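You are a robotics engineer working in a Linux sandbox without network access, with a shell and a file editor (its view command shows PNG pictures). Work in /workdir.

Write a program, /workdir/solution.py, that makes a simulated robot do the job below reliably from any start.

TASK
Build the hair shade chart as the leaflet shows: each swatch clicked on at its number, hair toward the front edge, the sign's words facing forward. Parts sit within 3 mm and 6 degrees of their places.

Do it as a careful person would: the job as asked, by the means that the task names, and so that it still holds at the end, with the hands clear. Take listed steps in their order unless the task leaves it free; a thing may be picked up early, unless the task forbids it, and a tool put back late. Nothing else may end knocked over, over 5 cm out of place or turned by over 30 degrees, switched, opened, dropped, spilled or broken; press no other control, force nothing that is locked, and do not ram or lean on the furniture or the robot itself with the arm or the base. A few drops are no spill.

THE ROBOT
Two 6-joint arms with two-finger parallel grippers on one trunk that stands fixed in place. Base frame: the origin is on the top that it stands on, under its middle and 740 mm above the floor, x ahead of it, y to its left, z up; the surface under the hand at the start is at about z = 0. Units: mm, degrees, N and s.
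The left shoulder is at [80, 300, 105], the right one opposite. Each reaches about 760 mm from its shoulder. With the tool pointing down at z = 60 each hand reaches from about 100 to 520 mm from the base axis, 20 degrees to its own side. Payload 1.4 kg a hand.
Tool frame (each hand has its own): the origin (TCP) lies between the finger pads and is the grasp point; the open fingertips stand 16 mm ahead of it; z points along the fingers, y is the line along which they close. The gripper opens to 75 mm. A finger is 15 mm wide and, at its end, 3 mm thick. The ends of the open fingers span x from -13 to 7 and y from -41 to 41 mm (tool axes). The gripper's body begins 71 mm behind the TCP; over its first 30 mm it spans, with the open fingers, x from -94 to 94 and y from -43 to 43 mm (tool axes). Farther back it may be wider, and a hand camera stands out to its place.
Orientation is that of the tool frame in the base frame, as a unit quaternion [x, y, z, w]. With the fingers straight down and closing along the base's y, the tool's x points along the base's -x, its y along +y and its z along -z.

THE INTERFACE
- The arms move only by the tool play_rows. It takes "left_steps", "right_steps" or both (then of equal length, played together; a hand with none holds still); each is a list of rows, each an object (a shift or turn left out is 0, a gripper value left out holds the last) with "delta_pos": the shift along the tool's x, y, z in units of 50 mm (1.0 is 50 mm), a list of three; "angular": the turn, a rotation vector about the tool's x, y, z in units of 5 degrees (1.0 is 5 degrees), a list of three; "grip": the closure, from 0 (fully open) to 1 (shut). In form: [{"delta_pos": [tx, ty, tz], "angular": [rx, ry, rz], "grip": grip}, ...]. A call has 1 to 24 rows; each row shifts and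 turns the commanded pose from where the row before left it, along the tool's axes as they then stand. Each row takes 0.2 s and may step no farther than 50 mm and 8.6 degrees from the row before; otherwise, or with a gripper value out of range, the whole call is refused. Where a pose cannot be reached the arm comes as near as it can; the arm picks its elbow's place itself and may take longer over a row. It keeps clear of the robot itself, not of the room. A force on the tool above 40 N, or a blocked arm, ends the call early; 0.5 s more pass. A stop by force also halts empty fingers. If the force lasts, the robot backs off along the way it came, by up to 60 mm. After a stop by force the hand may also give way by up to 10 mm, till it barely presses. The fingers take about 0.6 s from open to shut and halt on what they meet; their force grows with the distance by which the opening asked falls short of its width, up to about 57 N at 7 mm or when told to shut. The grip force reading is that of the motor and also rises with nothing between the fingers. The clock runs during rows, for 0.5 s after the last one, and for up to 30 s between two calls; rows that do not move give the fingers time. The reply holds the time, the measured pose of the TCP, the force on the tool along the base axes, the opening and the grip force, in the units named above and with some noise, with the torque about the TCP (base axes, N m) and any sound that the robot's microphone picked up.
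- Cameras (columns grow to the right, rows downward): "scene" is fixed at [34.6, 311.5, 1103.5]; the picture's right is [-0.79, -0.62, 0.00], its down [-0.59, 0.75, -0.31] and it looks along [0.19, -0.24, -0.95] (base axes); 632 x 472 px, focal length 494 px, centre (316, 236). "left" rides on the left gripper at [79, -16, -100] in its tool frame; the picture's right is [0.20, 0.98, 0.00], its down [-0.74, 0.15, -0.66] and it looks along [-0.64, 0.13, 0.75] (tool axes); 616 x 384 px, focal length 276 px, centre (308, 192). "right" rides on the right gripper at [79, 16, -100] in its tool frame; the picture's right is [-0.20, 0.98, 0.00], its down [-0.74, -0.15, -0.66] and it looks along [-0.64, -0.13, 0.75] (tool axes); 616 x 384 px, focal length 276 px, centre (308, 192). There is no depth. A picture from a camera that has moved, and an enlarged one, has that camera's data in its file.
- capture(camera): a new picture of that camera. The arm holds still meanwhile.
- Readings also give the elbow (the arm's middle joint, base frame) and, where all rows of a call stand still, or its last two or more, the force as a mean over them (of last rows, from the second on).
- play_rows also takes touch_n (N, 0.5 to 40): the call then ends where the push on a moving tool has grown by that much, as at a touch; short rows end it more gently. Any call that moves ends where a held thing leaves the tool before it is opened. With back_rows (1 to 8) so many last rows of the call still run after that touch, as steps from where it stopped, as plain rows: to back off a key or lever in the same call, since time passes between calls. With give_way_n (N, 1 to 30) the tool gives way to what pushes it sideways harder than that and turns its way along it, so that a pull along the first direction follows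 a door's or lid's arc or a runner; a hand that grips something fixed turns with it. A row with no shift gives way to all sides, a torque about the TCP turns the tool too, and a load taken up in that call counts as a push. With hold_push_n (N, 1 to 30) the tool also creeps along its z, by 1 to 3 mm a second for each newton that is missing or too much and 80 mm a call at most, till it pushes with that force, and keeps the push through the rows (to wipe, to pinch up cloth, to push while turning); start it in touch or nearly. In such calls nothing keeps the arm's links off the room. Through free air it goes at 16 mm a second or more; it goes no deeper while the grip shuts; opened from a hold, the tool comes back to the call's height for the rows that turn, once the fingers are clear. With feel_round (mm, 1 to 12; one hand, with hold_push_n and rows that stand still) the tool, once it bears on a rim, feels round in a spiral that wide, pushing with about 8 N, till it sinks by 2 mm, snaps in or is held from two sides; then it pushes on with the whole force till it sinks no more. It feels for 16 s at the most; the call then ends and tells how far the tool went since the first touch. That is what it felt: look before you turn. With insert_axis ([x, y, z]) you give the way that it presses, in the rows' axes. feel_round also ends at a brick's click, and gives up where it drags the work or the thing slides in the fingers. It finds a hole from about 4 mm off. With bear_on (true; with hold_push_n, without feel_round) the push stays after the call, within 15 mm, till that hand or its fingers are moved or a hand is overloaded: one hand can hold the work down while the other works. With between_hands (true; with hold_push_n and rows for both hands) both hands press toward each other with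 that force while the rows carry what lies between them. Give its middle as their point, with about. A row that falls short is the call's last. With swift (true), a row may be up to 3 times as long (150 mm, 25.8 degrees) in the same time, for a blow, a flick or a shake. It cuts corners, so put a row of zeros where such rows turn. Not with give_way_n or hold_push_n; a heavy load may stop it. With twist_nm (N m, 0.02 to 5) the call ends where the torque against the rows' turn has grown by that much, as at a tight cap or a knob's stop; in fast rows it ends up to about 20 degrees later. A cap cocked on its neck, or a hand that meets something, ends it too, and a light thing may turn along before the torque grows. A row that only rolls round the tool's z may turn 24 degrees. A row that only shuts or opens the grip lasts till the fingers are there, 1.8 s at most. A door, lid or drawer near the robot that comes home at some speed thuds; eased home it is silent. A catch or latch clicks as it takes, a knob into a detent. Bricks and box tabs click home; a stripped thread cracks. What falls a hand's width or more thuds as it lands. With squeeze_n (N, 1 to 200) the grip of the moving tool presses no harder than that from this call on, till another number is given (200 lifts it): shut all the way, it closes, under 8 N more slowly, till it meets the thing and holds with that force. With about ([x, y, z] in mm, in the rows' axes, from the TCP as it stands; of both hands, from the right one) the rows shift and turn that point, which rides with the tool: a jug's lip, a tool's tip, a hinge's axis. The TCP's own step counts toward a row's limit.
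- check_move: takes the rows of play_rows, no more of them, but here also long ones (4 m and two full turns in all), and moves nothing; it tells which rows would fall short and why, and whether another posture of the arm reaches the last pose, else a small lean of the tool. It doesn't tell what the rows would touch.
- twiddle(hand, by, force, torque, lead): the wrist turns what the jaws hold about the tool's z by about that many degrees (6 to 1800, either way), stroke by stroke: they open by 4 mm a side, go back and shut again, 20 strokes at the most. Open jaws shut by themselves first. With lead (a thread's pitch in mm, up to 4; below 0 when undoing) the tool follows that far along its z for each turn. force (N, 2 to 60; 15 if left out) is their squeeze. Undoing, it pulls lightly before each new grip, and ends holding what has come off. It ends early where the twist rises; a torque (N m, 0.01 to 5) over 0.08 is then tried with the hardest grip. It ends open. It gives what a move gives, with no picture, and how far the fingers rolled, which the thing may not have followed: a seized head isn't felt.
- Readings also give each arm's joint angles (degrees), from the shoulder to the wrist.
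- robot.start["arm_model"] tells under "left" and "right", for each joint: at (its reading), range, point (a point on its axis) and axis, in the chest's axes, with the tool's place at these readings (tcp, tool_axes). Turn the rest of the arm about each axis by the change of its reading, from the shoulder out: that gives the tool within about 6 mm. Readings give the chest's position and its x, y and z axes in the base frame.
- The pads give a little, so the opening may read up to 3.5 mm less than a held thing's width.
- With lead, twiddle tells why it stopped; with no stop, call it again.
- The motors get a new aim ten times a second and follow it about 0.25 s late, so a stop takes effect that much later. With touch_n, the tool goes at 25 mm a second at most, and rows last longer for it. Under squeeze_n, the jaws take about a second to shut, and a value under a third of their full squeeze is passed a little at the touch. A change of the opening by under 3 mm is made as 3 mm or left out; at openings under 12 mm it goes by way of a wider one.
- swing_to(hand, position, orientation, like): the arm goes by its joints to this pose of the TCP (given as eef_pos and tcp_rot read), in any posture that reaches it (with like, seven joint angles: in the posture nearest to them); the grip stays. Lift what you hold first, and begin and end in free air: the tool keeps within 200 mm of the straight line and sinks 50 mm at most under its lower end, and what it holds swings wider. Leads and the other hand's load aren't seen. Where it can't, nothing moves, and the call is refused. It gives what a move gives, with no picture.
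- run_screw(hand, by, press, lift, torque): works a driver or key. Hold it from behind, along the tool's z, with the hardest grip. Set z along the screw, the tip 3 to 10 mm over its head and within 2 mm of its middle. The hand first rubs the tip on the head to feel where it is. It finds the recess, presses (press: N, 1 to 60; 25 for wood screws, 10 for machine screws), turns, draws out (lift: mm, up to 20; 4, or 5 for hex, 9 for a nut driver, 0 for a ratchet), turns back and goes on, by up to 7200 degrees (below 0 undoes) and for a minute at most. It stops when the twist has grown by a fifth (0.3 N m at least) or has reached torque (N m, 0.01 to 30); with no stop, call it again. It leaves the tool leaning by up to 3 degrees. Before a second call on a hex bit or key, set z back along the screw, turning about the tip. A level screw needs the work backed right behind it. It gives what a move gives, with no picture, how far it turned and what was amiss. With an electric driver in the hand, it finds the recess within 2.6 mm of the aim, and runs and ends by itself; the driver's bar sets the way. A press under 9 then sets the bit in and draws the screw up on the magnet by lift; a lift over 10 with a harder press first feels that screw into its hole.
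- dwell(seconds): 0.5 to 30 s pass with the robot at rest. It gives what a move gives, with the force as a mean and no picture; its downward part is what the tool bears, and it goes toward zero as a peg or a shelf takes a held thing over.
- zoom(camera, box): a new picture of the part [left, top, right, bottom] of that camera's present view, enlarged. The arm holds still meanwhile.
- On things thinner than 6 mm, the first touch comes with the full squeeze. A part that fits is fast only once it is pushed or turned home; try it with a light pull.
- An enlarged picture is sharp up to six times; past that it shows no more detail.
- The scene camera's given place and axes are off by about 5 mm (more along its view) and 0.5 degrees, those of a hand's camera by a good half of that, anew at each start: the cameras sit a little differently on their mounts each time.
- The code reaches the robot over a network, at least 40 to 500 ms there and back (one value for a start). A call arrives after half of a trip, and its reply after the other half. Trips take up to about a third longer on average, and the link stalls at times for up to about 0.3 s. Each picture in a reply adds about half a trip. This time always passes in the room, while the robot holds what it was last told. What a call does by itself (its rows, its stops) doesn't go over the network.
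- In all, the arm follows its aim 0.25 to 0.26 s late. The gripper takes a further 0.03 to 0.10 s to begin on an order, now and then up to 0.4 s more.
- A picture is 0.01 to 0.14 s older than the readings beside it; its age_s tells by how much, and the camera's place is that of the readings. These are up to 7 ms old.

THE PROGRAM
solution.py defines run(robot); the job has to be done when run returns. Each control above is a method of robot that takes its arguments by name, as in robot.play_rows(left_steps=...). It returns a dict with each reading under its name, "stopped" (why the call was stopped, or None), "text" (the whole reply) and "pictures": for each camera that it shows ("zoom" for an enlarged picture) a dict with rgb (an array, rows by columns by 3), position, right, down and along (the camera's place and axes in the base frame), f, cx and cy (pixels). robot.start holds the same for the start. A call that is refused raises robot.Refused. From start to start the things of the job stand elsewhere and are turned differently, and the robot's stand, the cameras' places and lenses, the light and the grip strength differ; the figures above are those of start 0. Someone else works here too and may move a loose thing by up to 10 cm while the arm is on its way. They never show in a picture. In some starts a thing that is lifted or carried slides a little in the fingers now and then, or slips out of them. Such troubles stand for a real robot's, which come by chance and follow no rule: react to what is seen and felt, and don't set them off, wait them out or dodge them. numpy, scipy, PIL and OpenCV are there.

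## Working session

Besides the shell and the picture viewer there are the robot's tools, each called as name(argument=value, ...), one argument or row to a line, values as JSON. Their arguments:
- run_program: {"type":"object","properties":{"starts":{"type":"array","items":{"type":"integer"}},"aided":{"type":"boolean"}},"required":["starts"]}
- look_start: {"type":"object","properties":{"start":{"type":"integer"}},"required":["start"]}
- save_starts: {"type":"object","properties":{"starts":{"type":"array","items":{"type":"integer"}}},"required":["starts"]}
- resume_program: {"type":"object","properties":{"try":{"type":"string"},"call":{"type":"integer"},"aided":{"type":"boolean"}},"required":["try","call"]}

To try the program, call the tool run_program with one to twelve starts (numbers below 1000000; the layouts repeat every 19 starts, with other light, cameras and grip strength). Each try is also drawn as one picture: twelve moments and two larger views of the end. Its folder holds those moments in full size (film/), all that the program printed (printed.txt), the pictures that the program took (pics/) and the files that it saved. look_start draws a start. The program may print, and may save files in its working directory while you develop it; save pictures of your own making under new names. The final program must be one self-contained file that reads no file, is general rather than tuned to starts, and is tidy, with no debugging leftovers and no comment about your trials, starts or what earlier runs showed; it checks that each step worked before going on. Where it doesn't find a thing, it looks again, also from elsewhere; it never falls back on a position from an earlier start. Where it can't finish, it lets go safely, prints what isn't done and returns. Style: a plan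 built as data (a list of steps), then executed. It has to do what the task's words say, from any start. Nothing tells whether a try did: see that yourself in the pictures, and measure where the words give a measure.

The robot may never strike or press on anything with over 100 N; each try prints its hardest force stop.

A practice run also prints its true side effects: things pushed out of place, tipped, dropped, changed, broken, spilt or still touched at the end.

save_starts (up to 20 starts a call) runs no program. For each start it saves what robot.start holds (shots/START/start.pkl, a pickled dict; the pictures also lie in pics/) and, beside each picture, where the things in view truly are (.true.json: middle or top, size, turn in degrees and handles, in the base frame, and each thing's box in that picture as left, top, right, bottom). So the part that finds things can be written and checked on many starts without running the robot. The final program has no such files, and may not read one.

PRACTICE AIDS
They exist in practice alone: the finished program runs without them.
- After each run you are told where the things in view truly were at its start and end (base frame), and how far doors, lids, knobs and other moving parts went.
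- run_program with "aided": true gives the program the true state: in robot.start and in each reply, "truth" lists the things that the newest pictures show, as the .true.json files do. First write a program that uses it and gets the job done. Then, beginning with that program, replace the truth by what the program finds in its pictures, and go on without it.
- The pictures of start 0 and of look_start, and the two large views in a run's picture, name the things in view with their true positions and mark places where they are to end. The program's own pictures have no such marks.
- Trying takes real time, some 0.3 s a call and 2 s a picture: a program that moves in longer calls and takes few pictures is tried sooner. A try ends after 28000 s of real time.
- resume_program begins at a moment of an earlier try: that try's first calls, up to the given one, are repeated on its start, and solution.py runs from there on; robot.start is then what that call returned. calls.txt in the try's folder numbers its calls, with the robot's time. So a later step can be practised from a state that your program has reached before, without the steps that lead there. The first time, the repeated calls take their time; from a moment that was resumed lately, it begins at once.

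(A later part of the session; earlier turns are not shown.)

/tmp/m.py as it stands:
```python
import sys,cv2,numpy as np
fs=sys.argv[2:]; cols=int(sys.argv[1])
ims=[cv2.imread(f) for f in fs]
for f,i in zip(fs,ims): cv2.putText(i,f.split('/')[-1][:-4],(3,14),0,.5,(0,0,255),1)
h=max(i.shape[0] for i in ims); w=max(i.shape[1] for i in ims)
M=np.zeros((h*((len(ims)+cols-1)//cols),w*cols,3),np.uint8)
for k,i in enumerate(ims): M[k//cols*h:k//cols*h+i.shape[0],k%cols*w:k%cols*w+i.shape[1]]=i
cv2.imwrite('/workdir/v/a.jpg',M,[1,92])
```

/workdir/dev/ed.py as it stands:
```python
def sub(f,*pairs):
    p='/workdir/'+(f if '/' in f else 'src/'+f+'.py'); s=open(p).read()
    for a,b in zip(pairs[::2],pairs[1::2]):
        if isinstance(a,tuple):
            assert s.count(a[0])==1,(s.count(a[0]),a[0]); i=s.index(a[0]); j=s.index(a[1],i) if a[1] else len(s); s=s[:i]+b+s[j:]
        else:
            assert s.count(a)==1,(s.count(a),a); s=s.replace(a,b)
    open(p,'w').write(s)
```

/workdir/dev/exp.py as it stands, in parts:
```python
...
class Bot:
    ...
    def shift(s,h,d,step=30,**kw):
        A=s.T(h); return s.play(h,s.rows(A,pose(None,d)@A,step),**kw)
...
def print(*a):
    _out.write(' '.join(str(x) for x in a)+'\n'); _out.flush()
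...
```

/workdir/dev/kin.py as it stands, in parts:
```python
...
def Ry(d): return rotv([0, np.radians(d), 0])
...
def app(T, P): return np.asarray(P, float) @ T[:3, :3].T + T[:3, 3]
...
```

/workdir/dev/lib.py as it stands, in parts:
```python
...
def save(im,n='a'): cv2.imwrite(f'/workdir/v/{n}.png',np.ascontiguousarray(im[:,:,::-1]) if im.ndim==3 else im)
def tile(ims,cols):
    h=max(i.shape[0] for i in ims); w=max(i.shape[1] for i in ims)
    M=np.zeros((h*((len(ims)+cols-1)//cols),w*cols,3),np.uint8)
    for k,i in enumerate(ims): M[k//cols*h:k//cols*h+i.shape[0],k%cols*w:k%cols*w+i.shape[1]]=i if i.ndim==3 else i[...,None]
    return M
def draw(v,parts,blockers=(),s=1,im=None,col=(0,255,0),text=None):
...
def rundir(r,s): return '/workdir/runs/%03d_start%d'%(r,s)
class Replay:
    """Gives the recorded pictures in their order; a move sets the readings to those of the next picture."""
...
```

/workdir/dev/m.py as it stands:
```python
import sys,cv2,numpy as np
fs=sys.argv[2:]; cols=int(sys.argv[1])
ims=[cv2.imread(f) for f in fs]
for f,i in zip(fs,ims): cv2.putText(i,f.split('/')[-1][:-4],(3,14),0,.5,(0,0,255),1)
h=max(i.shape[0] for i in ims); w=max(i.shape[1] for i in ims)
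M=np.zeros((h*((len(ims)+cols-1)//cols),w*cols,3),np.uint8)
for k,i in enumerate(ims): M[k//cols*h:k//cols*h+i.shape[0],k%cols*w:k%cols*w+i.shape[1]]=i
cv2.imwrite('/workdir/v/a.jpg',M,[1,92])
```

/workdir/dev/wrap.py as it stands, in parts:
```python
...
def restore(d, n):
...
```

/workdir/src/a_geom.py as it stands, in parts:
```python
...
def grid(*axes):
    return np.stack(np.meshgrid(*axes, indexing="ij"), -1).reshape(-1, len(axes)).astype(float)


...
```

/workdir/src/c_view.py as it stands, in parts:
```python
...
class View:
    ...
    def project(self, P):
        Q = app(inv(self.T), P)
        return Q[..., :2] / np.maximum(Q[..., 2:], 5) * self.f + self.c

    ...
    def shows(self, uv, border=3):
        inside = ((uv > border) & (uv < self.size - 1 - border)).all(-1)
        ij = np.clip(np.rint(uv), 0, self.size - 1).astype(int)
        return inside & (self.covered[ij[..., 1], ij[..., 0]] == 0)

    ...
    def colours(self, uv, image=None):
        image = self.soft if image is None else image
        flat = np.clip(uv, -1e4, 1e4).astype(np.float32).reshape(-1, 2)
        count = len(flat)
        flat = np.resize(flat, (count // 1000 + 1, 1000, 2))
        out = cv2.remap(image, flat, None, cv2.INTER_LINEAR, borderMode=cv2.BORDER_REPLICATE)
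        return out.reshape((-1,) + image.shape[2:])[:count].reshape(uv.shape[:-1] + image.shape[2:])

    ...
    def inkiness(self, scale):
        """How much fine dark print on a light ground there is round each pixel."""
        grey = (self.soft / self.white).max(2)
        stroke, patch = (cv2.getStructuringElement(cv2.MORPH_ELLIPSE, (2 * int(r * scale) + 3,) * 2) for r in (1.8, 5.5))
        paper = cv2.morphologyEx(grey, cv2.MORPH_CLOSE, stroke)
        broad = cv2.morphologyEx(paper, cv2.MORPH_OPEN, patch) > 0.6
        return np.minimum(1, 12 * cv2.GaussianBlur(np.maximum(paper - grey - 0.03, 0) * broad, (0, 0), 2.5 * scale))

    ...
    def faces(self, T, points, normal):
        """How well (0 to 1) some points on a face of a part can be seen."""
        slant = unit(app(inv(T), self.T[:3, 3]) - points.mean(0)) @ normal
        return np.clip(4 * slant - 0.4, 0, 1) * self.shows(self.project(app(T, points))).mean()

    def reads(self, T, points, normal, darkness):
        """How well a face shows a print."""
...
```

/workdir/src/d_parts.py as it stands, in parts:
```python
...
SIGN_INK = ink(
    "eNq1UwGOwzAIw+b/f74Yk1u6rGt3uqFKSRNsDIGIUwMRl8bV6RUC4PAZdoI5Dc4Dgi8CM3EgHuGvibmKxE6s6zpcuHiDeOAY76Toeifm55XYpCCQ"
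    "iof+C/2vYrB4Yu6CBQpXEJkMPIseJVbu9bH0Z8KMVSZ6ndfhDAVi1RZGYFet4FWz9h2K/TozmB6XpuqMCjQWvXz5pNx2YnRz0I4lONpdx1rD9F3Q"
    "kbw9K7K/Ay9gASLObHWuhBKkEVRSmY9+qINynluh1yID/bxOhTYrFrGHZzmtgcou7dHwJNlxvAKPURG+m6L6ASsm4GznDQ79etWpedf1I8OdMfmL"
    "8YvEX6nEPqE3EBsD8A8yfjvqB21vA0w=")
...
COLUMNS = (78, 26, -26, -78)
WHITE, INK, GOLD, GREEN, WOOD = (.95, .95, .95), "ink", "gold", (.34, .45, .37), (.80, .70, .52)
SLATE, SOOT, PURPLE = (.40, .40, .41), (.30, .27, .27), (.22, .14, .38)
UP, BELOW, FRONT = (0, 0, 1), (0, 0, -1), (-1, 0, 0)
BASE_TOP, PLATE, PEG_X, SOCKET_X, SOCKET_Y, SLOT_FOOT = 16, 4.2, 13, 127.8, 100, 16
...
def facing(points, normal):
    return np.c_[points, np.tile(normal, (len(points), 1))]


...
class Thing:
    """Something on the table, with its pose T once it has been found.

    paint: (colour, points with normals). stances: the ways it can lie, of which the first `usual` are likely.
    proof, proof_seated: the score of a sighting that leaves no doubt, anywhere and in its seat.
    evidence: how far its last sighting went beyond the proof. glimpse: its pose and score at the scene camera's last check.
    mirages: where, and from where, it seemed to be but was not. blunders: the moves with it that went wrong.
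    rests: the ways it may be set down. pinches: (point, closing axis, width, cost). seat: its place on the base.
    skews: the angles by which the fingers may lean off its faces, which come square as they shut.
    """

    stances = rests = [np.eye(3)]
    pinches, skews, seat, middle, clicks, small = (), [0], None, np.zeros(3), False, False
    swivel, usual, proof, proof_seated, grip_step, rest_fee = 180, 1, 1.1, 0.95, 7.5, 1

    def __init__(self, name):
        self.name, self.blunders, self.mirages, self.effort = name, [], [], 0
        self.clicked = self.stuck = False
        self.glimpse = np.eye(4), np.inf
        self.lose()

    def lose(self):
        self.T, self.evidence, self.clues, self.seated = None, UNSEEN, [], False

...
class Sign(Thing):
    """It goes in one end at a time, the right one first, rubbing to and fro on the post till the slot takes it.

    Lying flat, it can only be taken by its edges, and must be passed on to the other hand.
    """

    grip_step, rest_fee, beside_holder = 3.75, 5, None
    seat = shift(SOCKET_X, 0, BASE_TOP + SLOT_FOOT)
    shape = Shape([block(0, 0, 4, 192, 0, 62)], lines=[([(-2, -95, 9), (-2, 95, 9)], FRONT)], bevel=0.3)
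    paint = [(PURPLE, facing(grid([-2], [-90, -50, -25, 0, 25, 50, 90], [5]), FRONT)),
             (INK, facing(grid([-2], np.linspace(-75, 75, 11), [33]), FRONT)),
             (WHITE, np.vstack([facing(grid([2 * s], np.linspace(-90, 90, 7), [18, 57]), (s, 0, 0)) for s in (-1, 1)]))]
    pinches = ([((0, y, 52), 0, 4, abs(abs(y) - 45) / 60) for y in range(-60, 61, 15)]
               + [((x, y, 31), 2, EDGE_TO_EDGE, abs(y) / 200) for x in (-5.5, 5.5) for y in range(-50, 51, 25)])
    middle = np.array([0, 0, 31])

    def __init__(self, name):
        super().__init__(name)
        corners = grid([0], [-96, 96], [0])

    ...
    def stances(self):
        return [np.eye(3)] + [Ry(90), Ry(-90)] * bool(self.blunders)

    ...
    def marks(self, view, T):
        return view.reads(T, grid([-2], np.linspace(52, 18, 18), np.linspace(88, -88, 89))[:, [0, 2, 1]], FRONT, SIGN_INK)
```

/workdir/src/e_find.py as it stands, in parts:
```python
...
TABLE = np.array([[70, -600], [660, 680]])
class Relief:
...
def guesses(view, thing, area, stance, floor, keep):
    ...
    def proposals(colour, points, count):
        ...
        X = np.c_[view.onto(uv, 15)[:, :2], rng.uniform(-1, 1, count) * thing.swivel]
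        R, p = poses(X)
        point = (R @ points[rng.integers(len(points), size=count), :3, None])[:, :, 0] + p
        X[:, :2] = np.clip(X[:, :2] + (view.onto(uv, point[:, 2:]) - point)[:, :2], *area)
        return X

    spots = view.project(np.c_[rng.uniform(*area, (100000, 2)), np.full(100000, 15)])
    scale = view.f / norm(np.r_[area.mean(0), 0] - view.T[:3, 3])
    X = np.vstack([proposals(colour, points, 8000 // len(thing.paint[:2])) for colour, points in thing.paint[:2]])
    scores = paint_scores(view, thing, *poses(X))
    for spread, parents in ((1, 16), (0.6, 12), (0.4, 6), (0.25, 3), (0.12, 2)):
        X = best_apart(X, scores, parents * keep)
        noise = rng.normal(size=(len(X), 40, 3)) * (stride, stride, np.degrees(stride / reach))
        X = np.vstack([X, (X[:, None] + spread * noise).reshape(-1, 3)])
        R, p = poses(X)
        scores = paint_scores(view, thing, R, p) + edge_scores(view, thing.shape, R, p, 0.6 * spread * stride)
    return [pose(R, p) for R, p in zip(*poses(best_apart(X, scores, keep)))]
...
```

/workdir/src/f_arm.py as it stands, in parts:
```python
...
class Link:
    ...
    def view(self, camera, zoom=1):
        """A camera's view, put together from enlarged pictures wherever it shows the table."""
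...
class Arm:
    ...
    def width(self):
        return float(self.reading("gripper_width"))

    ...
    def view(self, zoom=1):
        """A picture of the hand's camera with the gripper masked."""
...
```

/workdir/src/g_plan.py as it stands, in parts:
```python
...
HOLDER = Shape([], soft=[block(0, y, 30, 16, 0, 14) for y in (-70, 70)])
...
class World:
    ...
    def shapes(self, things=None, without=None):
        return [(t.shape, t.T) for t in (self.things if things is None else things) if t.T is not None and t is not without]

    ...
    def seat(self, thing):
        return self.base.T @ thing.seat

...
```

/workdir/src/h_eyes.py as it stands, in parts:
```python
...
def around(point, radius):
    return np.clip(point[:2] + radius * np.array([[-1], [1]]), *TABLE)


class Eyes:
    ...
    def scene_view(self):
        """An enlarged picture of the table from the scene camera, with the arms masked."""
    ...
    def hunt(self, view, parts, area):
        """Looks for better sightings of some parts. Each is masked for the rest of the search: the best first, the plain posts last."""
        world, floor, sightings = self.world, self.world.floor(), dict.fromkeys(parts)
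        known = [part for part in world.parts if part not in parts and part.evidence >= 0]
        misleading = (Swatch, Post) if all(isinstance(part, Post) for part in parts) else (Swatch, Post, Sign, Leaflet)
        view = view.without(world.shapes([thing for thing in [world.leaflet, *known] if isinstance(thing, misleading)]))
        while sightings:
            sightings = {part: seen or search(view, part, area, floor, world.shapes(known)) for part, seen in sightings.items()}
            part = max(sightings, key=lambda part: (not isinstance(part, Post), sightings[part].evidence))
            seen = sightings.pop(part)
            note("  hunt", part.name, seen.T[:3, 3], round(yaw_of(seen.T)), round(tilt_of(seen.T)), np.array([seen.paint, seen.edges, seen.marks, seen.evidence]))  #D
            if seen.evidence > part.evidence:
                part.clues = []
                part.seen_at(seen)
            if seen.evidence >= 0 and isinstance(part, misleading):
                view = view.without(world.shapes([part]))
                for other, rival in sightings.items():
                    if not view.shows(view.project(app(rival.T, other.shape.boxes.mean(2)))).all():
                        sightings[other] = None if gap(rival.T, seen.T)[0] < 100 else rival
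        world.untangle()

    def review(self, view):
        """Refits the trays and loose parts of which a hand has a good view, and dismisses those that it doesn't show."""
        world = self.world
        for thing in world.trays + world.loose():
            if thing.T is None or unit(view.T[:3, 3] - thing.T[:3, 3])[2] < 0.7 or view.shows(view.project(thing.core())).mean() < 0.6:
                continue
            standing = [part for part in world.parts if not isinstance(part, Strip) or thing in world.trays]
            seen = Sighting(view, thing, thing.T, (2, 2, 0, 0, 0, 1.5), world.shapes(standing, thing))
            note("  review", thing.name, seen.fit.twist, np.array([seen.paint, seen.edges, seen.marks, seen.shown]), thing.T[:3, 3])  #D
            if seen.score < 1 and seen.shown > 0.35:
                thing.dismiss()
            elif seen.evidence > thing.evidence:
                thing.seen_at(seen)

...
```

```bash
cd /workdir && cat src/c_view.py; ls runs/025_start60/film runs/025_start105/film
```

```text
# ---------------------------------------------------------------- pictures and edge fitting


def tones(rgb):
    """Lightness and two colour differences, on a log scale."""
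    return np.log(rgb + 0.08) @ np.float32([[1 / 3, 1, 0], [1 / 3, -1, -1], [1 / 3, 0, 1]])


class View:
    """One picture with its camera's pose T and a mask of what the robot itself covers."""

    BINS = 8

    def __init__(self, pic):
        self.rgb = np.ascontiguousarray(pic["rgb"], np.uint8)
        self.f, self.c = float(pic["f"]), np.array([pic["cx"], pic["cy"]], float) - 0.5
        U, _, V = np.linalg.svd(np.c_[pic["right"], pic["down"], pic["along"]])
        self.T = pose(U @ V, pic["position"])
        self.size = np.array(self.rgb.shape[1::-1])
        self.covered = np.zeros(self.rgb.shape[:2], np.uint8)
        self.soft = cv2.GaussianBlur(self.rgb.astype(np.float32), (0, 0), 0.7)
        bright = self.soft[::4, ::4].reshape(-1, 3)
        bright = bright[(bright.min(1) > 0.8 * bright.max(1)) & (bright.min(1) > 60) & (bright.max(1) < 250)]
        cast = np.median(bright / bright.mean(1, keepdims=True), 0) if len(bright) else np.ones(3)
        self.white = (cast * np.clip(np.percentile(self.soft[::4, ::4].min(2), 97), 180, 245)).astype(np.float32)
        self._edge_maps, self._likeness = None, {}

    def around(self, P, border=40):
        """The part of this view that shows some points."""
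        uv = self.project(P)
        u0, v0 = np.clip(uv.min(0) - border, 0, self.size - 20).astype(int)
        u1, v1 = np.clip(uv.max(0) + border, (u0 + 20, v0 + 20), self.size).astype(int)
        part = copy.copy(self)
        part.rgb, part.soft, part.covered = (a[v0:v1, u0:u1].copy() for a in (self.rgb, self.soft, self.covered))
        part.c, part.size = self.c - (u0, v0), np.array([u1 - u0, v1 - v0])
        part._edge_maps, part._likeness = None, {}
        return part

    def without(self, parts, grow=0):
        """This view with some (shape, pose) pairs masked."""
        rest = copy.copy(self)
        rest.covered = self.covered.copy()
        for shape, T in parts:
            for box in shape.boxes:
                rest.cover(app(T, grid(*box)), grow)
        return rest

    def project(self, P):
        Q = app(inv(self.T), P)
        return Q[..., :2] / np.maximum(Q[..., 2:], 5) * self.f + self.c

    def onto(self, uv, z):
        """Where pixels meet the level plane at height z."""
        uv = (np.asarray(uv, float) - self.c) / self.f
        d = np.concatenate([uv, np.ones_like(uv[..., :1])], -1) @ self.T[:3, :3].T
        return self.T[:3, 3] + d * (z - self.T[2, 3]) / d[..., 2:]

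    def shows(self, uv, border=3):
        inside = ((uv > border) & (uv < self.size - 1 - border)).all(-1)
        ij = np.clip(np.rint(uv), 0, self.size - 1).astype(int)
        return inside & (self.covered[ij[..., 1], ij[..., 0]] == 0)

    def cover(self, P, grow=3):
        """Masks the convex hull of some points."""
        if app(inv(self.T), P)[:, 2].max() > 0:
            hull = cv2.convexHull(np.clip(self.project(P), -2e4, 2e4).astype(np.int32))
            cv2.fillConvexPoly(self.covered, hull, 1)
            cv2.polylines(self.covered, [hull], True, 1, max(1, int(2 * grow)))

    def colours(self, uv, image=None):
        image = self.soft if image is None else image
        flat = np.clip(uv, -1e4, 1e4).astype(np.float32).reshape(-1, 2)
        count = len(flat)
        flat = np.resize(flat, (count // 1000 + 1, 1000, 2))
        out = cv2.remap(image, flat, None, cv2.INTER_LINEAR, borderMode=cv2.BORDER_REPLICATE)
        return out.reshape((-1,) + image.shape[2:])[:count].reshape(uv.shape[:-1] + image.shape[2:])

    def likeness(self, colour, scale):
        """How much each pixel looks like a colour, from 0 to 255. The scale is in pixels a millimetre.

        The colour of a small thing counts for less where it fills a wide area.
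        """
        if colour not in self._likeness:
            like = self.inkiness(scale) if colour == INK else cv2.GaussianBlur(self.tint(colour), (0, 0), 1.2 * scale)
            if colour not in (INK, GOLD, WHITE, SLATE, GREEN):
                like *= np.minimum(1, 1.15 - cv2.blur(like, (int(70 * scale) + 1,) * 2))
            self._likeness[colour] = np.uint8(255 * like)
        return self._likeness[colour]

    def inkiness(self, scale):
        """How much fine dark print on a light ground there is round each pixel."""
        grey = (self.soft / self.white).max(2)
        stroke, patch = (cv2.getStructuringElement(cv2.MORPH_ELLIPSE, (2 * int(r * scale) + 3,) * 2) for r in (1.8, 5.5))
        paper = cv2.morphologyEx(grey, cv2.MORPH_CLOSE, stroke)
        broad = cv2.morphologyEx(paper, cv2.MORPH_OPEN, patch) > 0.6
        return np.minimum(1, 12 * cv2.GaussianBlur(np.maximum(paper - grey - 0.03, 0) * broad, (0, 0), 2.5 * scale))

    def tint(self, colour):
        """How near each pixel is to a colour. Gold mirrors its surroundings, so only its hue counts."""
        if "tones" not in self._likeness:
            self._likeness["tones"] = tones(self.soft / self.white)
        seen = self._likeness["tones"]
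        if colour == GOLD:
            red, yellow = seen[..., 1], -seen[..., 2]
            return np.clip((yellow - 0.05 - 1.3 * np.abs(red - 0.25 * yellow + 0.03)) / 0.13, 0, 1)
        light, a, b = tones(np.float32(colour))
        strength, hue = np.hypot(a, b), np.degrees(np.arctan2(b, a))
        spread = (0.3 + 0.15 * min(strength, 1), 0.06 + 0.36 * strength, 0.05 + 0.15 * strength)
        miss = (seen - np.float32([light, a, b])) @ np.float32(Rx(hue) / spread)
        return 1 / (1 + np.einsum("ijk,ijk->ij", miss, miss) / 6) ** 3

    def faces(self, T, points, normal):
        """How well (0 to 1) some points on a face of a part can be seen."""
        slant = unit(app(inv(T), self.T[:3, 3]) - points.mean(0)) @ normal
        return np.clip(4 * slant - 0.4, 0, 1) * self.shows(self.project(app(T, points))).mean()

    def reads(self, T, points, normal, darkness):
        """How well a face shows a print."""
        uv, weight = self.project(app(T, points)), self.faces(T, points, normal)
        seen = self.shows(uv)
        if weight < 0.2:
            return 0.0
        grey, darkness = self.colours(uv[seen]).mean(1), darkness[seen]
        return weight * (unit(grey.mean() - grey) @ unit(darkness - darkness.mean()) - 0.3)

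    def contrast(self, T, points, normal, aside):
        """How well some points of a face stand out from those on both sides of them."""
        mid, left, right = (np.log(self.colours(self.project(app(T, points + s * np.array(aside)))) + 15) for s in (0, 1, -1))
        step = np.median(np.minimum(norm(mid - left), norm(mid - right)) - 0.5 * norm(left - right))
        return self.faces(T, points, normal) * (np.clip(step / 0.5, 0, 1) - 0.3)

    def edge_maps(self):
        """For each direction, every pixel's distance to the nearest edge of that direction, in quarter pixels."""
        if self._edge_maps is None:
            image = 12 * np.sqrt(cv2.GaussianBlur(self.soft, (0, 0), 0.9) + 12)
            gx, gy = cv2.Sobel(image, cv2.CV_32F, 1, 0), cv2.Sobel(image, cv2.CV_32F, 0, 1)
            best = (gx ** 2 + gy ** 2).argmax(2)[..., None]
            gx, gy = (np.take_along_axis(g, best, 2)[..., 0] for g in (gx, gy))
            thin = cv2.Canny((8 * gx).astype(np.int16), (8 * gy).astype(np.int16), 90, 170, L2gradient=True) > 0
            angle = np.arctan2(gy, gx) / np.pi * self.BINS
            half = self.BINS / 2
            blank = (np.uint8(~(thin & (np.abs((angle - k + half) % self.BINS - half) < 1.1))) for k in range(self.BINS))
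            self._edge_maps = np.stack([cv2.convertScaleAbs(cv2.distanceTransform(b, cv2.DIST_L2, 3), alpha=4) for b in blank])
        return self._edge_maps

    def edge_gaps(self, uv, normal):
        """How far each pixel is from an edge that runs across its normal."""
        bins = np.rint(np.arctan2(normal[..., 1], normal[..., 0]) / np.pi * self.BINS).astype(int) % self.BINS
        ij = np.clip(np.rint(uv), 0, self.size - 1).astype(int)
        return self.edge_maps()[bins, ij[..., 1], ij[..., 0]] / 4

    def outline(self, parts, blockers=()):
        """Edge points and directions of (shape, pose) pairs that nothing hides."""
        eye, found = self.T[:3, 3], []
        for shape, T in parts:
            P, D, Q = shape.outline(app(inv(T), eye))
            found.append(np.c_[app(T, P), D @ T[:3, :3].T, app(T, Q)])
        E = np.vstack(found)
        E = E[(np.abs(self.project(E[:, :3]) - self.size / 2) < self.size / 2 + 60).all(1)]
        for group, grow in ((parts, 0.0), (blockers, 1.5)):
            for shape, T in group:
                E = E[~shape.hides(app(inv(T), eye), app(inv(T), E[:, 6:]), grow)]
        return E[:, :3], E[:, 3:6]

    def normals(self, P, D):
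        uv = self.project(P)
        along = unit(self.project(P + 0.1 * D) - uv)
        return uv, along[..., ::-1] * [-1, 1]

    def crossings(self, uv, normal, reach):
        """Offsets and strengths (0 to 1) of the edges met along each point's normal."""
        steps = np.arange(-reach - 2, reach + 3.0)
        along = normal[:, ::-1] * [1, -1]
        at = (uv[:, None, None] + steps[:, None, None] * normal[:, None, None]
              + np.array([-1.5, 0, 1.5])[:, None] * along[:, None, None])
        profile = self.colours(at).mean(2)
        slope = norm(profile[:, 2:] - profile[:, :-2])
        a, b, c = slope[:, :-2], slope[:, 1:-1], slope[:, 2:]
        peak = (b > a) & (b >= c)
        offset = steps[2:-2] + np.where(peak, 0.5 * (a - c) / np.minimum(a - 2 * b + c, -1e-6), 0)
        level = b ** 2 / (profile[:, 2:-2].mean(2) + 12)
        return offset, peak * (level > 0.25) * level / (level + 1.5)


class Fit:
    """How far some parts must be moved (a world motion) to lie on the edges of the pictures."""

    def __init__(self, move, twist, score, count, cov):
        self.move, self.twist, self.score, self.count, self.cov = move, twist, score, count, cov


def refine(views, outlines, frame, sigma, twist, widths=(4.0, 2.5, 1.5, 1.0, 0.8)):
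    """Draws outlines onto edges. The twist is taken in the frame and held near zero by sigma."""
    prior, back = np.diag(1 / np.maximum(sigma, 1e-3) ** 2), inv(frame)
    twist, H, hits, count = np.array(twist, float), prior, 0.0, 0
    for width in widths:
        move, rows = frame @ from_twist(twist) @ back, []
        centre = app(move, frame[:3, 3])
        for view, (P, D) in zip(views, outlines):
            P = app(move, P)
            uv, normal = view.normals(P, D @ move[:3, :3].T)
            ok = view.shows(uv)
            if ok.sum() < 4:
                continue
            P, uv, normal = P[ok], uv[ok], normal[ok]
            Q = app(inv(view.T), P)
            pull = np.c_[normal, -(normal * Q[:, :2]).sum(1) / Q[:, 2]] * view.f / Q[:, 2:] @ view.T[:3, :3].T
            J = np.c_[pull @ frame[:3, :3], np.radians(np.cross(P - centre, pull) @ frame[:3, :3])]
            rows.append((J, np.maximum(width, (norm(D[ok]) - 1) * view.f / Q[:, 2]), *view.crossings(uv, normal, int(2.5 * width + 2))))
        if not rows:
            return Fit(np.eye(4), np.zeros(6), 0.0, 0, np.linalg.inv(prior))
        J, slack, offset, strength = (np.concatenate(column) for column in zip(*rows))
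        step, index = np.zeros(6), np.arange(len(J))
        for _ in range(4):
            miss = offset - (J @ step)[:, None]
            weight = strength * np.exp(-0.5 * (miss / slack[:, None]) ** 2)
            pick = weight.argmax(1)
            w = weight[index, pick] / (1.5 * slack) ** 2
            H = J.T @ (J * w[:, None]) + prior
            step = np.linalg.solve(H, J.T @ (w * offset[index, pick]) - prior @ twist)
        twist += step
        hits, count = weight[index, pick].sum(), len(J)
    return Fit(frame @ from_twist(twist) @ back, twist, hits / max(count, 1), count, np.linalg.inv(H))


def fit(views, parts, frame, sigma, blockers=(), tries=1500, keep=6):
    """Searches the motions that sigma allows for the one that best lays the parts on the edges."""
    sigma, back = np.array(sigma, float), inv(frame)
    outlines = [view.outline(parts, blockers) for view in views]
    rng = np.random.default_rng(0)
    probes = []
    for view, (P, D) in zip(views, outlines):
        uv, normal = view.normals(P, D)
        some = rng.permutation(np.flatnonzero(view.shows(uv)))[:160]
        probes.append((view, app(back, P[some]), normal[some]))

    def rate(twists, width):
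        turns = Rotation.from_rotvec(twists[:, 3:], degrees=True).as_matrix()
        total = np.zeros(len(twists))
        for view, P, normal in probes:
            uv = view.project(app(frame, P @ turns.transpose(0, 2, 1) + twists[:, None, :3]))
            total += np.where(view.shows(uv), np.maximum(0, 1 - view.edge_gaps(uv, normal) / width), 0.2).sum(1)
        return total

    seeds = [np.zeros(6)]
    if tries:
        twists = rng.normal(size=(tries, 6)) * sigma
        twists = twists[np.argsort(-rate(twists, 10))[:3 * keep]]
        for spread, width in ((0.4, 8), (0.25, 6), (0.15, 4)):
            brood = twists[:, None] + spread * sigma * rng.normal(size=(len(twists), 30, 6))
            brood[:, 0] = twists
            marks = rate(brood.reshape(-1, 6), width).reshape(len(twists), -1)
            twists = brood[np.arange(len(twists)), marks.argmax(1)][np.argsort(-marks.max(1))]
        seeds += list(twists[:keep])
    fits = [refine(views, outlines, frame, sigma, seed) for seed in seeds]
    most = max(f.count for f in fits)
    best = max(fits, key=lambda f: (f.score * f.count + 0.25 * (most - f.count)) / max(most, 1)
               - 0.002 * ((f.twist / np.maximum(sigma, 1e-3)) ** 2).sum())
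    moved = [(shape, best.move @ T) for shape, T in parts]
    outlines = [(app(inv(best.move), P), D @ best.move[:3, :3])
                for P, D in (view.outline(moved, blockers) for view in views)]
    return refine(views, outlines, frame, sigma, best.twist, (2.0, 1.2, 0.8, 0.8))


def stitch(whole, tiles, scale):
    """Joins enlarged pictures of one camera into a single large one, in the tones of the whole picture."""
    height, width = (int(n * scale) for n in whole["rgb"].shape[:2])
    coarse = cv2.resize(np.asarray(whole["rgb"], np.uint8), (width, height), interpolation=cv2.INTER_CUBIC)
    out = dict(whole, rgb=coarse.copy(), f=whole["f"] * scale, cx=whole["cx"] * scale, cy=whole["cy"] * scale)
    for pic in tiles:
        k = out["f"] / pic["f"]
        M = np.array([[k, 0, out["cx"] - 0.5 - k * (pic["cx"] - 3.5)], [0, k, out["cy"] - 0.5 - k * (pic["cy"] - 3.5)]])
        rgb = np.asarray(pic["rgb"], np.uint8)[3:-3, 3:-3]
        same = cv2.warpAffine(coarse, M, rgb.shape[1::-1], flags=cv2.WARP_INVERSE_MAP, borderMode=cv2.BORDER_REPLICATE)
        wanted, found = (cv2.blur(cv2.blur(np.float32(image), (81, 81)), (81, 81)) + 1 for image in (same, rgb))
        cv2.warpAffine(np.uint8(np.clip(rgb * wanted / found, 0, 255)), M, (width, height), out["rgb"], borderMode=cv2.BORDER_TRANSPARENT)
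    return out

runs/025_start105/film:
00_0s.png
01_50s.png
02_81s.png
03_110s.png
04_140s.png
05_187s.png
06_239s.png
07_284s.png
08_357s.png
09_397s.png
10_493s.png
11_561s.png

runs/025_start60/film:
00_0s.png
01_53s.png
02_79s.png
03_126s.png
04_156s.png
05_203s.png
06_256s.png
07_318s.png
08_395s.png
09_496s.png
10_606s.png
11_719s.png
```

```bash
cd /workdir && for d in runs/02[0-5]*; do echo -n "${d#runs/} "; grep -m1 'hunt sign' $d/out.txt | sed 's/.*\] \(.*\[.*\)/\1/' | tr '\n' ' '; grep -m3 'review sign' $d/out.txt | sed 's/[^]]*\] \(\[[^]]*\]\).*/\1/' | tr '\n' ' '; echo; done; python dev/m.py 2 runs/025_start60/film/07_318s.png runs/025_start105/film/07_284s.png
```

```text
020_start76 0 0 [0.77 0.64 0.51 0.57] 
020_start80 0 90 [0.47 0.72 0. 0.09] 
020_start81 0 0 [0.72 0.64 0.39 0.45] 
020_start84 0 0 [0.82 0.61 0.53 0.59] 
020_start86 0 0 [0.73 0.64 0.55 0.55] 
020_start87 0 0 [0.79 0.6 0.61 0.59] 
021_start110011 
021_start16 
021_start2 
021_start20 
021_start27 
021_start330033 
021_start47 
021_start550055 
021_start69 
021_start80 
021_start86 
021_start87 
022_start88 0 0 [0.8 0.67 0.52 0.63] [0.51 0.69 0.51 0.8 ] [0.73 0.68 0.5 0.77] 
022_start90 0 0 [0.74 0.62 0.54 0.53] [0.41 0.58 0.47 1. ] [0.65 0.62 0.43 0.8 ] [0.27 0.8 0. 0.51] 
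022_start91 1 0 [0.82 0.45 0.54 0.44] [0.37 0.56 0.43 1. ] [0.6 0.61 0.42 0.79] 
022_start92 0 0 [0.83 0.51 0.49 0.49] [0.46 0.62 0.51 1. ] [0.7 0.63 0.47 0.84] [0.33 0.77 0. 0.56] 
022_start93 0 0 [0.79 0.55 0.53 0.51] [0.51 0.67 0.51 1. ] [0.58 0.67 0.34 0.57] 
022_start94 0 0 [0.64 0.6 0.52 0.4 ] [0.45 0.65 0.52 1. ] [0.57 0.66 0.32 0.57] 
023_start101 1 0 [0.64 0.6 0.34 0.31] [0.29 0.57 0.08 0.93] [0.53 0.62 0.3 0.62] 
023_start102 0 0 [0.79 0.67 0.56 0.64] [0.41 0.66 0.47 1. ] [0.58 0.69 0.35 0.6 ] 
023_start105 0 0 [0.85 0.48 0.59 0.53] [0.46 0.7 0.54 1. ] [0.62 0.68 0.4 0.65] 
023_start106 -1 8 [ 0.69 0.51 -0.02 -0.01] [ 0.3 0.46 -0.1 1. ] [0.54 0.68 0.32 0.54] 
023_start112 0 0 [0.71 0.58 0.52 0.45] [0.39 0.68 0.51 1. ] [0.61 0.67 0.36 0.61] 
023_start60 0 0 [0.81 0.52 0.6 0.52] [0.44 0.63 0.49 1. ] [0.56 0.67 0.33 0.56] [0.47 0.64 0.5 1. ] 
024_start102 0 0 [0.79 0.66 0.55 0.62] [0.41 0.66 0.5 1. ] [0.57 0.7 0.36 0.6 ] 
024_start105 0 0 [0.85 0.47 0.59 0.52] [0.51 0.67 0.54 1. ] [0.62 0.67 0.4 0.66] 
024_start60 0 0 [0.81 0.52 0.57 0.51] [0.44 0.65 0.49 1. ] [0.56 0.68 0.33 0.56] 
024_start91 1 0 [0.82 0.45 0.54 0.44] [0.37 0.54 0.45 1. ] [0.6 0.61 0.41 0.79] [0.26 0.76 0. 0.5 ] 
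025_start105 0 0 [0.85 0.48 0.59 0.52] [0.47 0.71 0.55 1. ] [0.62 0.68 0.39 0.65] [0.39 0.35 0. 0.99] 
025_start60 0 0 [0.81 0.52 0.57 0.51] [0.45 0.64 0.49 1. ] [0.55 0.68 0.33 0.56] [0.22 0.51 0. 0.92] grep: runs/021_start110011/out.txt: No such file or directory
grep: runs/021_start110011/out.txt: No such file or directory
grep: runs/021_start16/out.txt: No such file or directory
grep: runs/021_start16/out.txt: No such file or directory
grep: runs/021_start2/out.txt: No such file or directory
grep: runs/021_start2/out.txt: No such file or directory
grep: runs/021_start20/out.txt: No such file or directory
grep: runs/021_start20/out.txt: No such file or directory
grep: runs/021_start27/out.txt: No such file or directory
grep: runs/021_start27/out.txt: No such file or directory
grep: runs/021_start330033/out.txt: No such file or directory
grep: runs/021_start330033/out.txt: No such file or directory
grep: runs/021_start47/out.txt: No such file or directory
grep: runs/021_start47/out.txt: No such file or directory
grep: runs/021_start550055/out.txt: No such file or directory
grep: runs/021_start550055/out.txt: No such file or directory
grep: runs/021_start69/out.txt: No such file or directory
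grep: runs/021_start69/out.txt: No such file or directory
grep: runs/021_start80/out.txt: No such file or directory
grep: runs/021_start80/out.txt: No such file or directory
grep: runs/021_start86/out.txt: No such file or directory
grep: runs/021_start86/out.txt: No such file or directory
grep: runs/021_start87/out.txt: No such file or directory
grep: runs/021_start87/out.txt: No such file or directory
```

View /workdir/v/a.jpg

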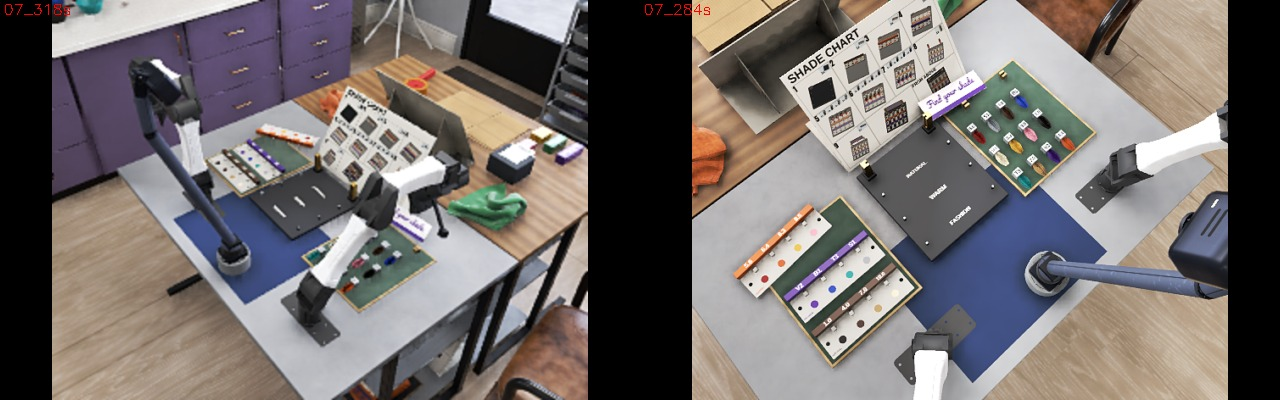

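```bash
cd /workdir && cat > /tmp/e.py <<'EOF'
exec(open('/workdir/dev/ed.py').read())
sub('c_view','''    def contrast(self, T''','''    def is_blank(self, T, points, normal):
        """How even a face is, from -1 to 1."""
        uv, weight = self.project(app(T, points)), self.faces(T, points, normal)
        return 0.0 if weight < 0.2 else weight * max(-1, 1 - 12 * np.log(self.colours(uv[self.shows(uv)]) + 15).std(0).max())

    def contrast(self, T''')
sub('d_parts','''    grip_step, rest_fee, beside_holder = 3.75, 5, None''','''    proof, disproof, grip_step, rest_fee, beside_holder = 1.4, 0.8, 3.75, 5, None''',
'''[Ry(90), Ry(-90)] * bool(self.blunders)''','''[Ry(lean) for lean in (90, -90, 60, 35, -65, -115, 115) if self.blunders]''',
'''        return view.reads(T, grid([-2], np.linspace(52, 18, 18), np.linspace(88, -88, 89))[:, [0, 2, 1]], FRONT, SIGN_INK)''',
'''        words = grid([-2], np.linspace(52, 18, 18), np.linspace(88, -88, 89))[:, [0, 2, 1]]
        back = grid([2], np.linspace(-92, 92, 40), np.linspace(4, 58, 12))
        return 2 * view.reads(T, words, FRONT, SIGN_INK) + 0.8 * view.is_blank(T, back, (1, 0, 0))''',
'''    swivel, usual, proof, proof_seated, grip_step, rest_fee = 180, 1, 1.1, 0.95, 7.5, 1''','''    swivel, usual, proof, proof_seated, disproof, grip_step, rest_fee = 180, 1, 1.1, 0.95, 1, 7.5, 1''',
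'''anywhere and in its seat.''','''anywhere and in its seat. disproof: one that shows it absent.''')
sub('h_eyes','seen.score < 1 and','seen.score < thing.disproof and','all(isinstance(part, Post) for part in parts)','all(isinstance(part, (Post, Sign)) for part in parts)')
sub('e_find','''    X = np.vstack([proposals(colour, points, 8000 // len(thing.paint[:2])) for colour, points in thing.paint[:2]])''',
'''    telling = [(colour, points) for colour, points in thing.paint if (points[:, 3:] @ stance[2]).max() > -0.5][:2]
    X = np.vstack([proposals(colour, points, 8000 // len(telling)) for colour, points in telling])''')
EOF
python /tmp/e.py
cat > dev/t17.py <<'EOF'
exec(open('/workdir/dev/lib.py').read())
CASES=[(22,90,567,578),(22,91,530,626),(23,102,481,650),(23,105,0,555),(25,60,114,122),(25,105,105,112)]
ims=[]
for r,s,n,after in CASES:
    d=rundir(r,s); cs=[int(os.path.basename(f)[1:5]) for f in glob.glob(d+'/c*.pkl')]; n=max(c for c in cs if c<after)
    b=restore(d,n); w=b.world; t=w.parts[-1]; R=b.link.robot=Replay(d,s,after)
    while R.pics[0][1]!='scene': R.pics.pop(0)
    b.link.state=R.pics[0][2]
    if not w.holder: w.holder=[(HOLDER, shift(z=-t.T[2, 3]) @ t.T)]
    t.lose(); t.blunders=[1]; t0=time.time()
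    v=b.eyes.scene_view(); b.eyes.hunt(v,[t],TABLE); print(r,s,'%.0fs'%(time.time()-t0), t.T is not None and app(t.T,t.middle))
    c=v.around(grid([400,560],[-380,50],[0,60]))
    ims.append(draw(c,w.shapes([t]),text=str((r,s))))
save(tile(ims,3))
EOF
python dev/t17.py
```

```text
  hunt sign [ 472.3  -211.44   27.6 ] 178 114 [ 0.52  0.66  0.32 -0.31]
22 90 9s False
  hunt sign [ 516.32 -282.36    7.88] -10 95 [ 0.6   0.47  0.76 -0.06]
22 91 8s [ 546.75 -287.5     4.94]
  hunt sign [654.02 411.55  -0.  ] 180 0 [ 0.54  0.33  0.61 -0.23]
23 102 8s [654.02 411.55  31.  ]
  hunt sign [ 467.99 -244.9    14.  ] 1 0 [0.85 0.54 1.06 0.52]
23 105 2s [ 467.99 -244.9    45.  ]
  hunt sign [ 497.87 -191.05    2.74] 6 41 [0.75 0.59 1.21 0.3 ]
25 60 7s [ 518.01 -188.59   26.18]
  hunt sign [ 484.64 -166.11   12.66] 0 86 [0.61 0.59 1.16 0.12]
25 105 10s [ 515.46 -168.79   14.66]
```

View /workdir/v/a.png

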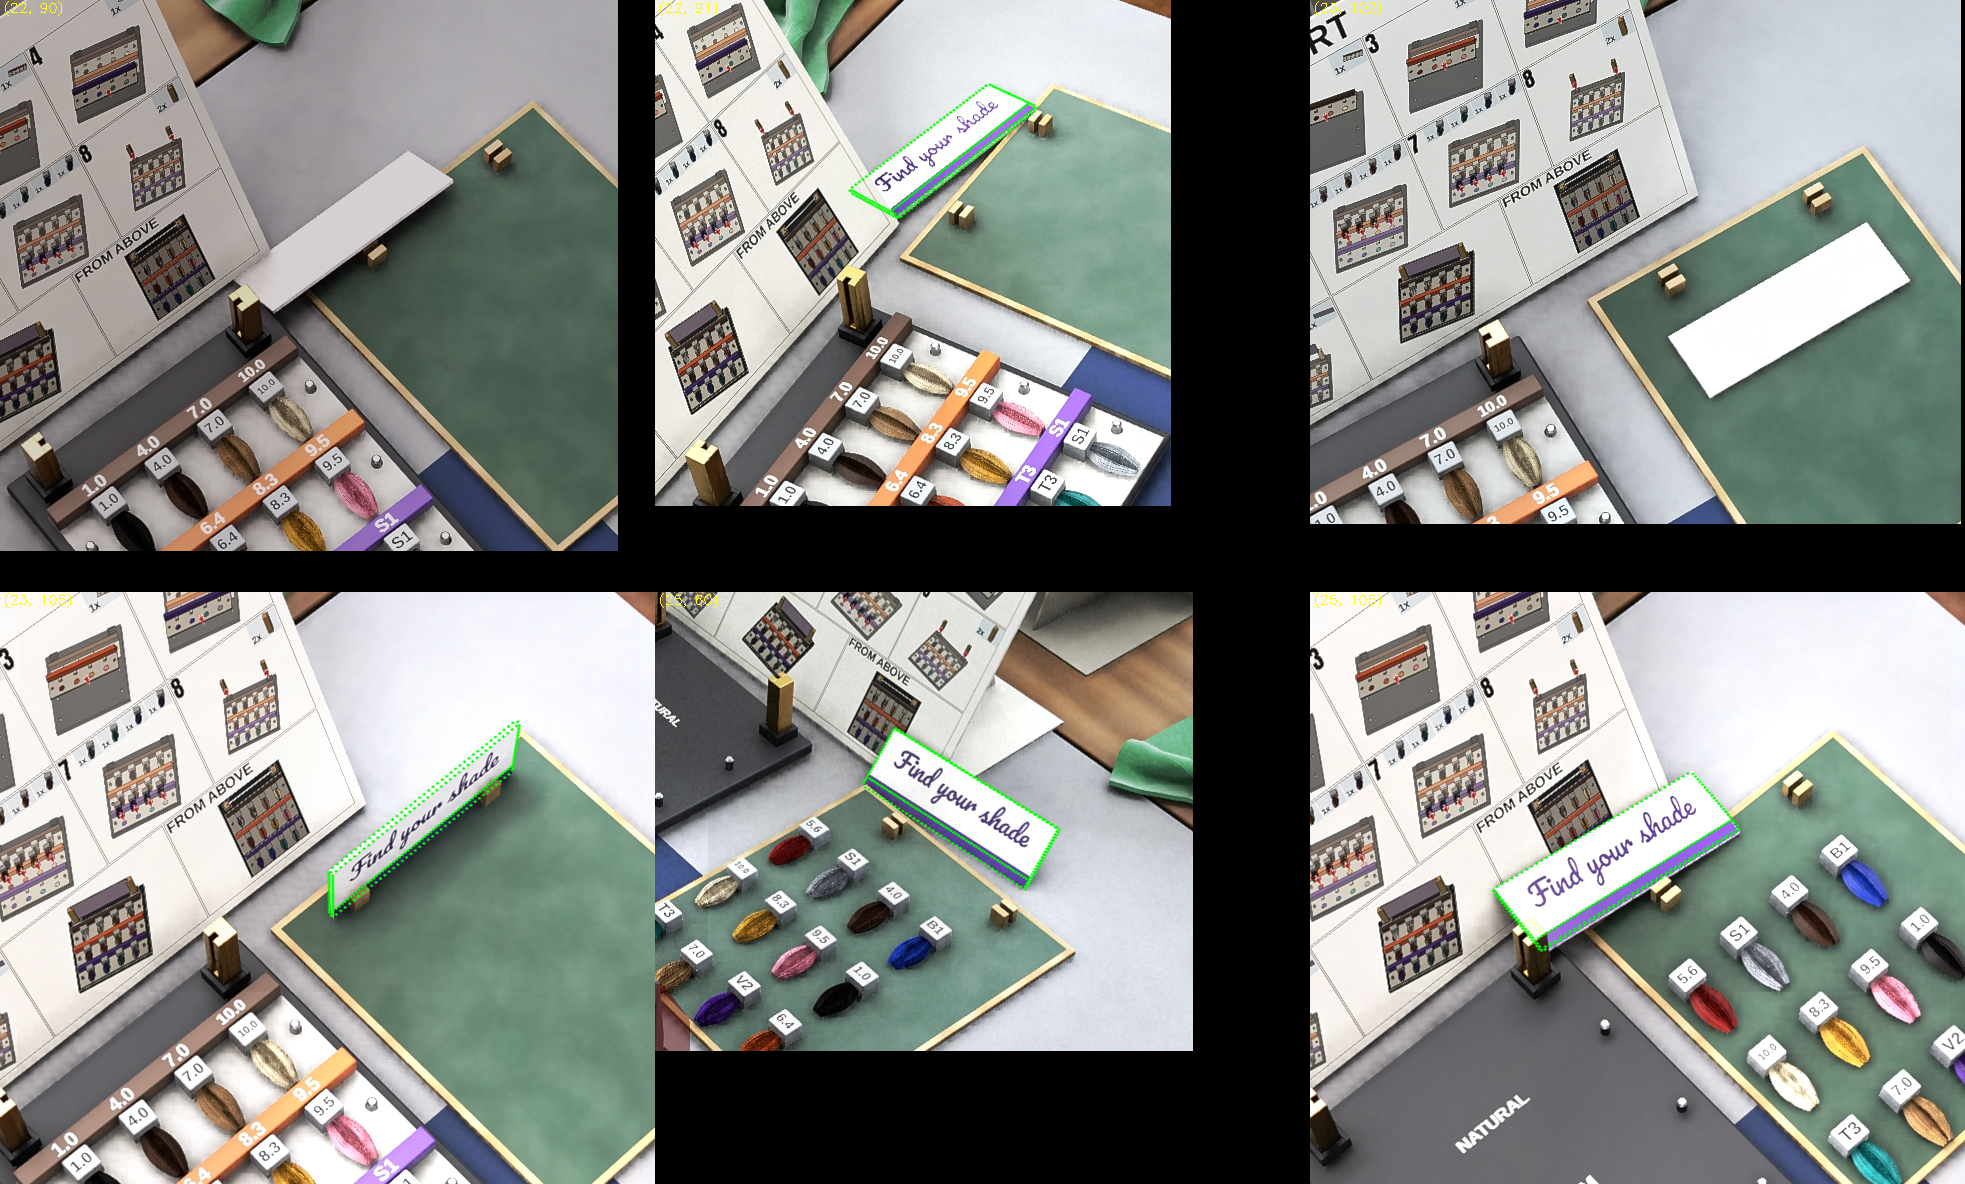

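```bash
cd /workdir && cat > /tmp/e.py <<'EOF'
exec(open('/workdir/dev/ed.py').read())
sub('c_view','''            like = self.inkiness(scale) if colour == INK else cv2.GaussianBlur(self.tint(colour), (0, 0), 1.2 * scale)
            if colour not in (INK, GOLD, WHITE, SLATE, GREEN):''','''            pattern = {INK: self.inkiness, PAPER: self.paleness}.get(colour)
            like = pattern(scale) if pattern else cv2.GaussianBlur(self.tint(colour), (0, 0), 1.2 * scale)
            if colour not in (INK, PAPER, GOLD, WHITE, SLATE, GREEN):''',
'''    def tint(self, colour):''','''    def paleness(self, scale):
        """How much each pixel belongs to a light patch of a few fingers' width."""
        patch, ground = (cv2.morphologyEx(self.soft.min(2), cv2.MORPH_OPEN, np.ones((2 * int(r * scale) + 1,) * 2)) for r in (6, 38))
        return np.clip(0.2 + (patch - ground) / 20, 0, 1) * self.tint(WHITE)

    def tint(self, colour):''')
sub('d_parts','''WHITE, INK, GOLD, GREEN, WOOD = (.95, .95, .95), "ink", "gold", (.34''','''INK, PAPER, GOLD = "ink", "paper", "gold"
WHITE, GREEN, WOOD = (.95, .95, .95), (.34''',
'''             (WHITE, np.vstack([facing(grid([2 * s], np.linspace(-90, 90, 7), [18, 57]), (s, 0, 0)) for s in (-1, 1)]))]''',
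'''             (WHITE, facing(grid([-2], np.linspace(-90, 90, 7), [18, 57]), FRONT)),
             (PAPER, facing(grid([2], np.linspace(-90, 90, 7), [6, 31, 56]), BACK))]''',
'view.is_blank(T, back, (1, 0, 0))','view.is_blank(T, back, BACK)',
'UP, BELOW, FRONT = (0, 0, 1), (0, 0, -1), (-1, 0, 0)','UP, BELOW, FRONT, BACK = (0, 0, 1), (0, 0, -1), (-1, 0, 0), (1, 0, 0)')
EOF
python /tmp/e.py; python dev/t17.py
```

```text
  hunt sign [ 472.29 -211.45   27.59] 178 114 [ 0.49  0.67  0.32 -0.33]
22 90 10s False
  hunt sign [ 516.33 -282.29    7.88] -10 95 [ 0.54  0.47  0.79 -0.1 ]
22 91 10s [ 546.76 -287.43    4.94]
  hunt sign [ 418.13 -251.07    8.  ] 0 90 [0.47 0.72 0.77 0.08]
23 102 11s [ 387.13 -251.19    8.  ]
  hunt sign [ 467.99 -244.9    14.  ] 1 0 [0.72 0.54 1.06 0.39]
23 105 2s [ 467.99 -244.9    45.  ]
  hunt sign [ 497.86 -191.06    2.75] 6 41 [0.65 0.59 1.21 0.2 ]
25 60 8s [ 518.01 -188.59   26.19]
  hunt sign [ 491.1  -170.68   -1.16] -2 85 [0.55 0.6  1.14 0.07]
25 105 12s [ 521.82 -173.83    1.49]
```

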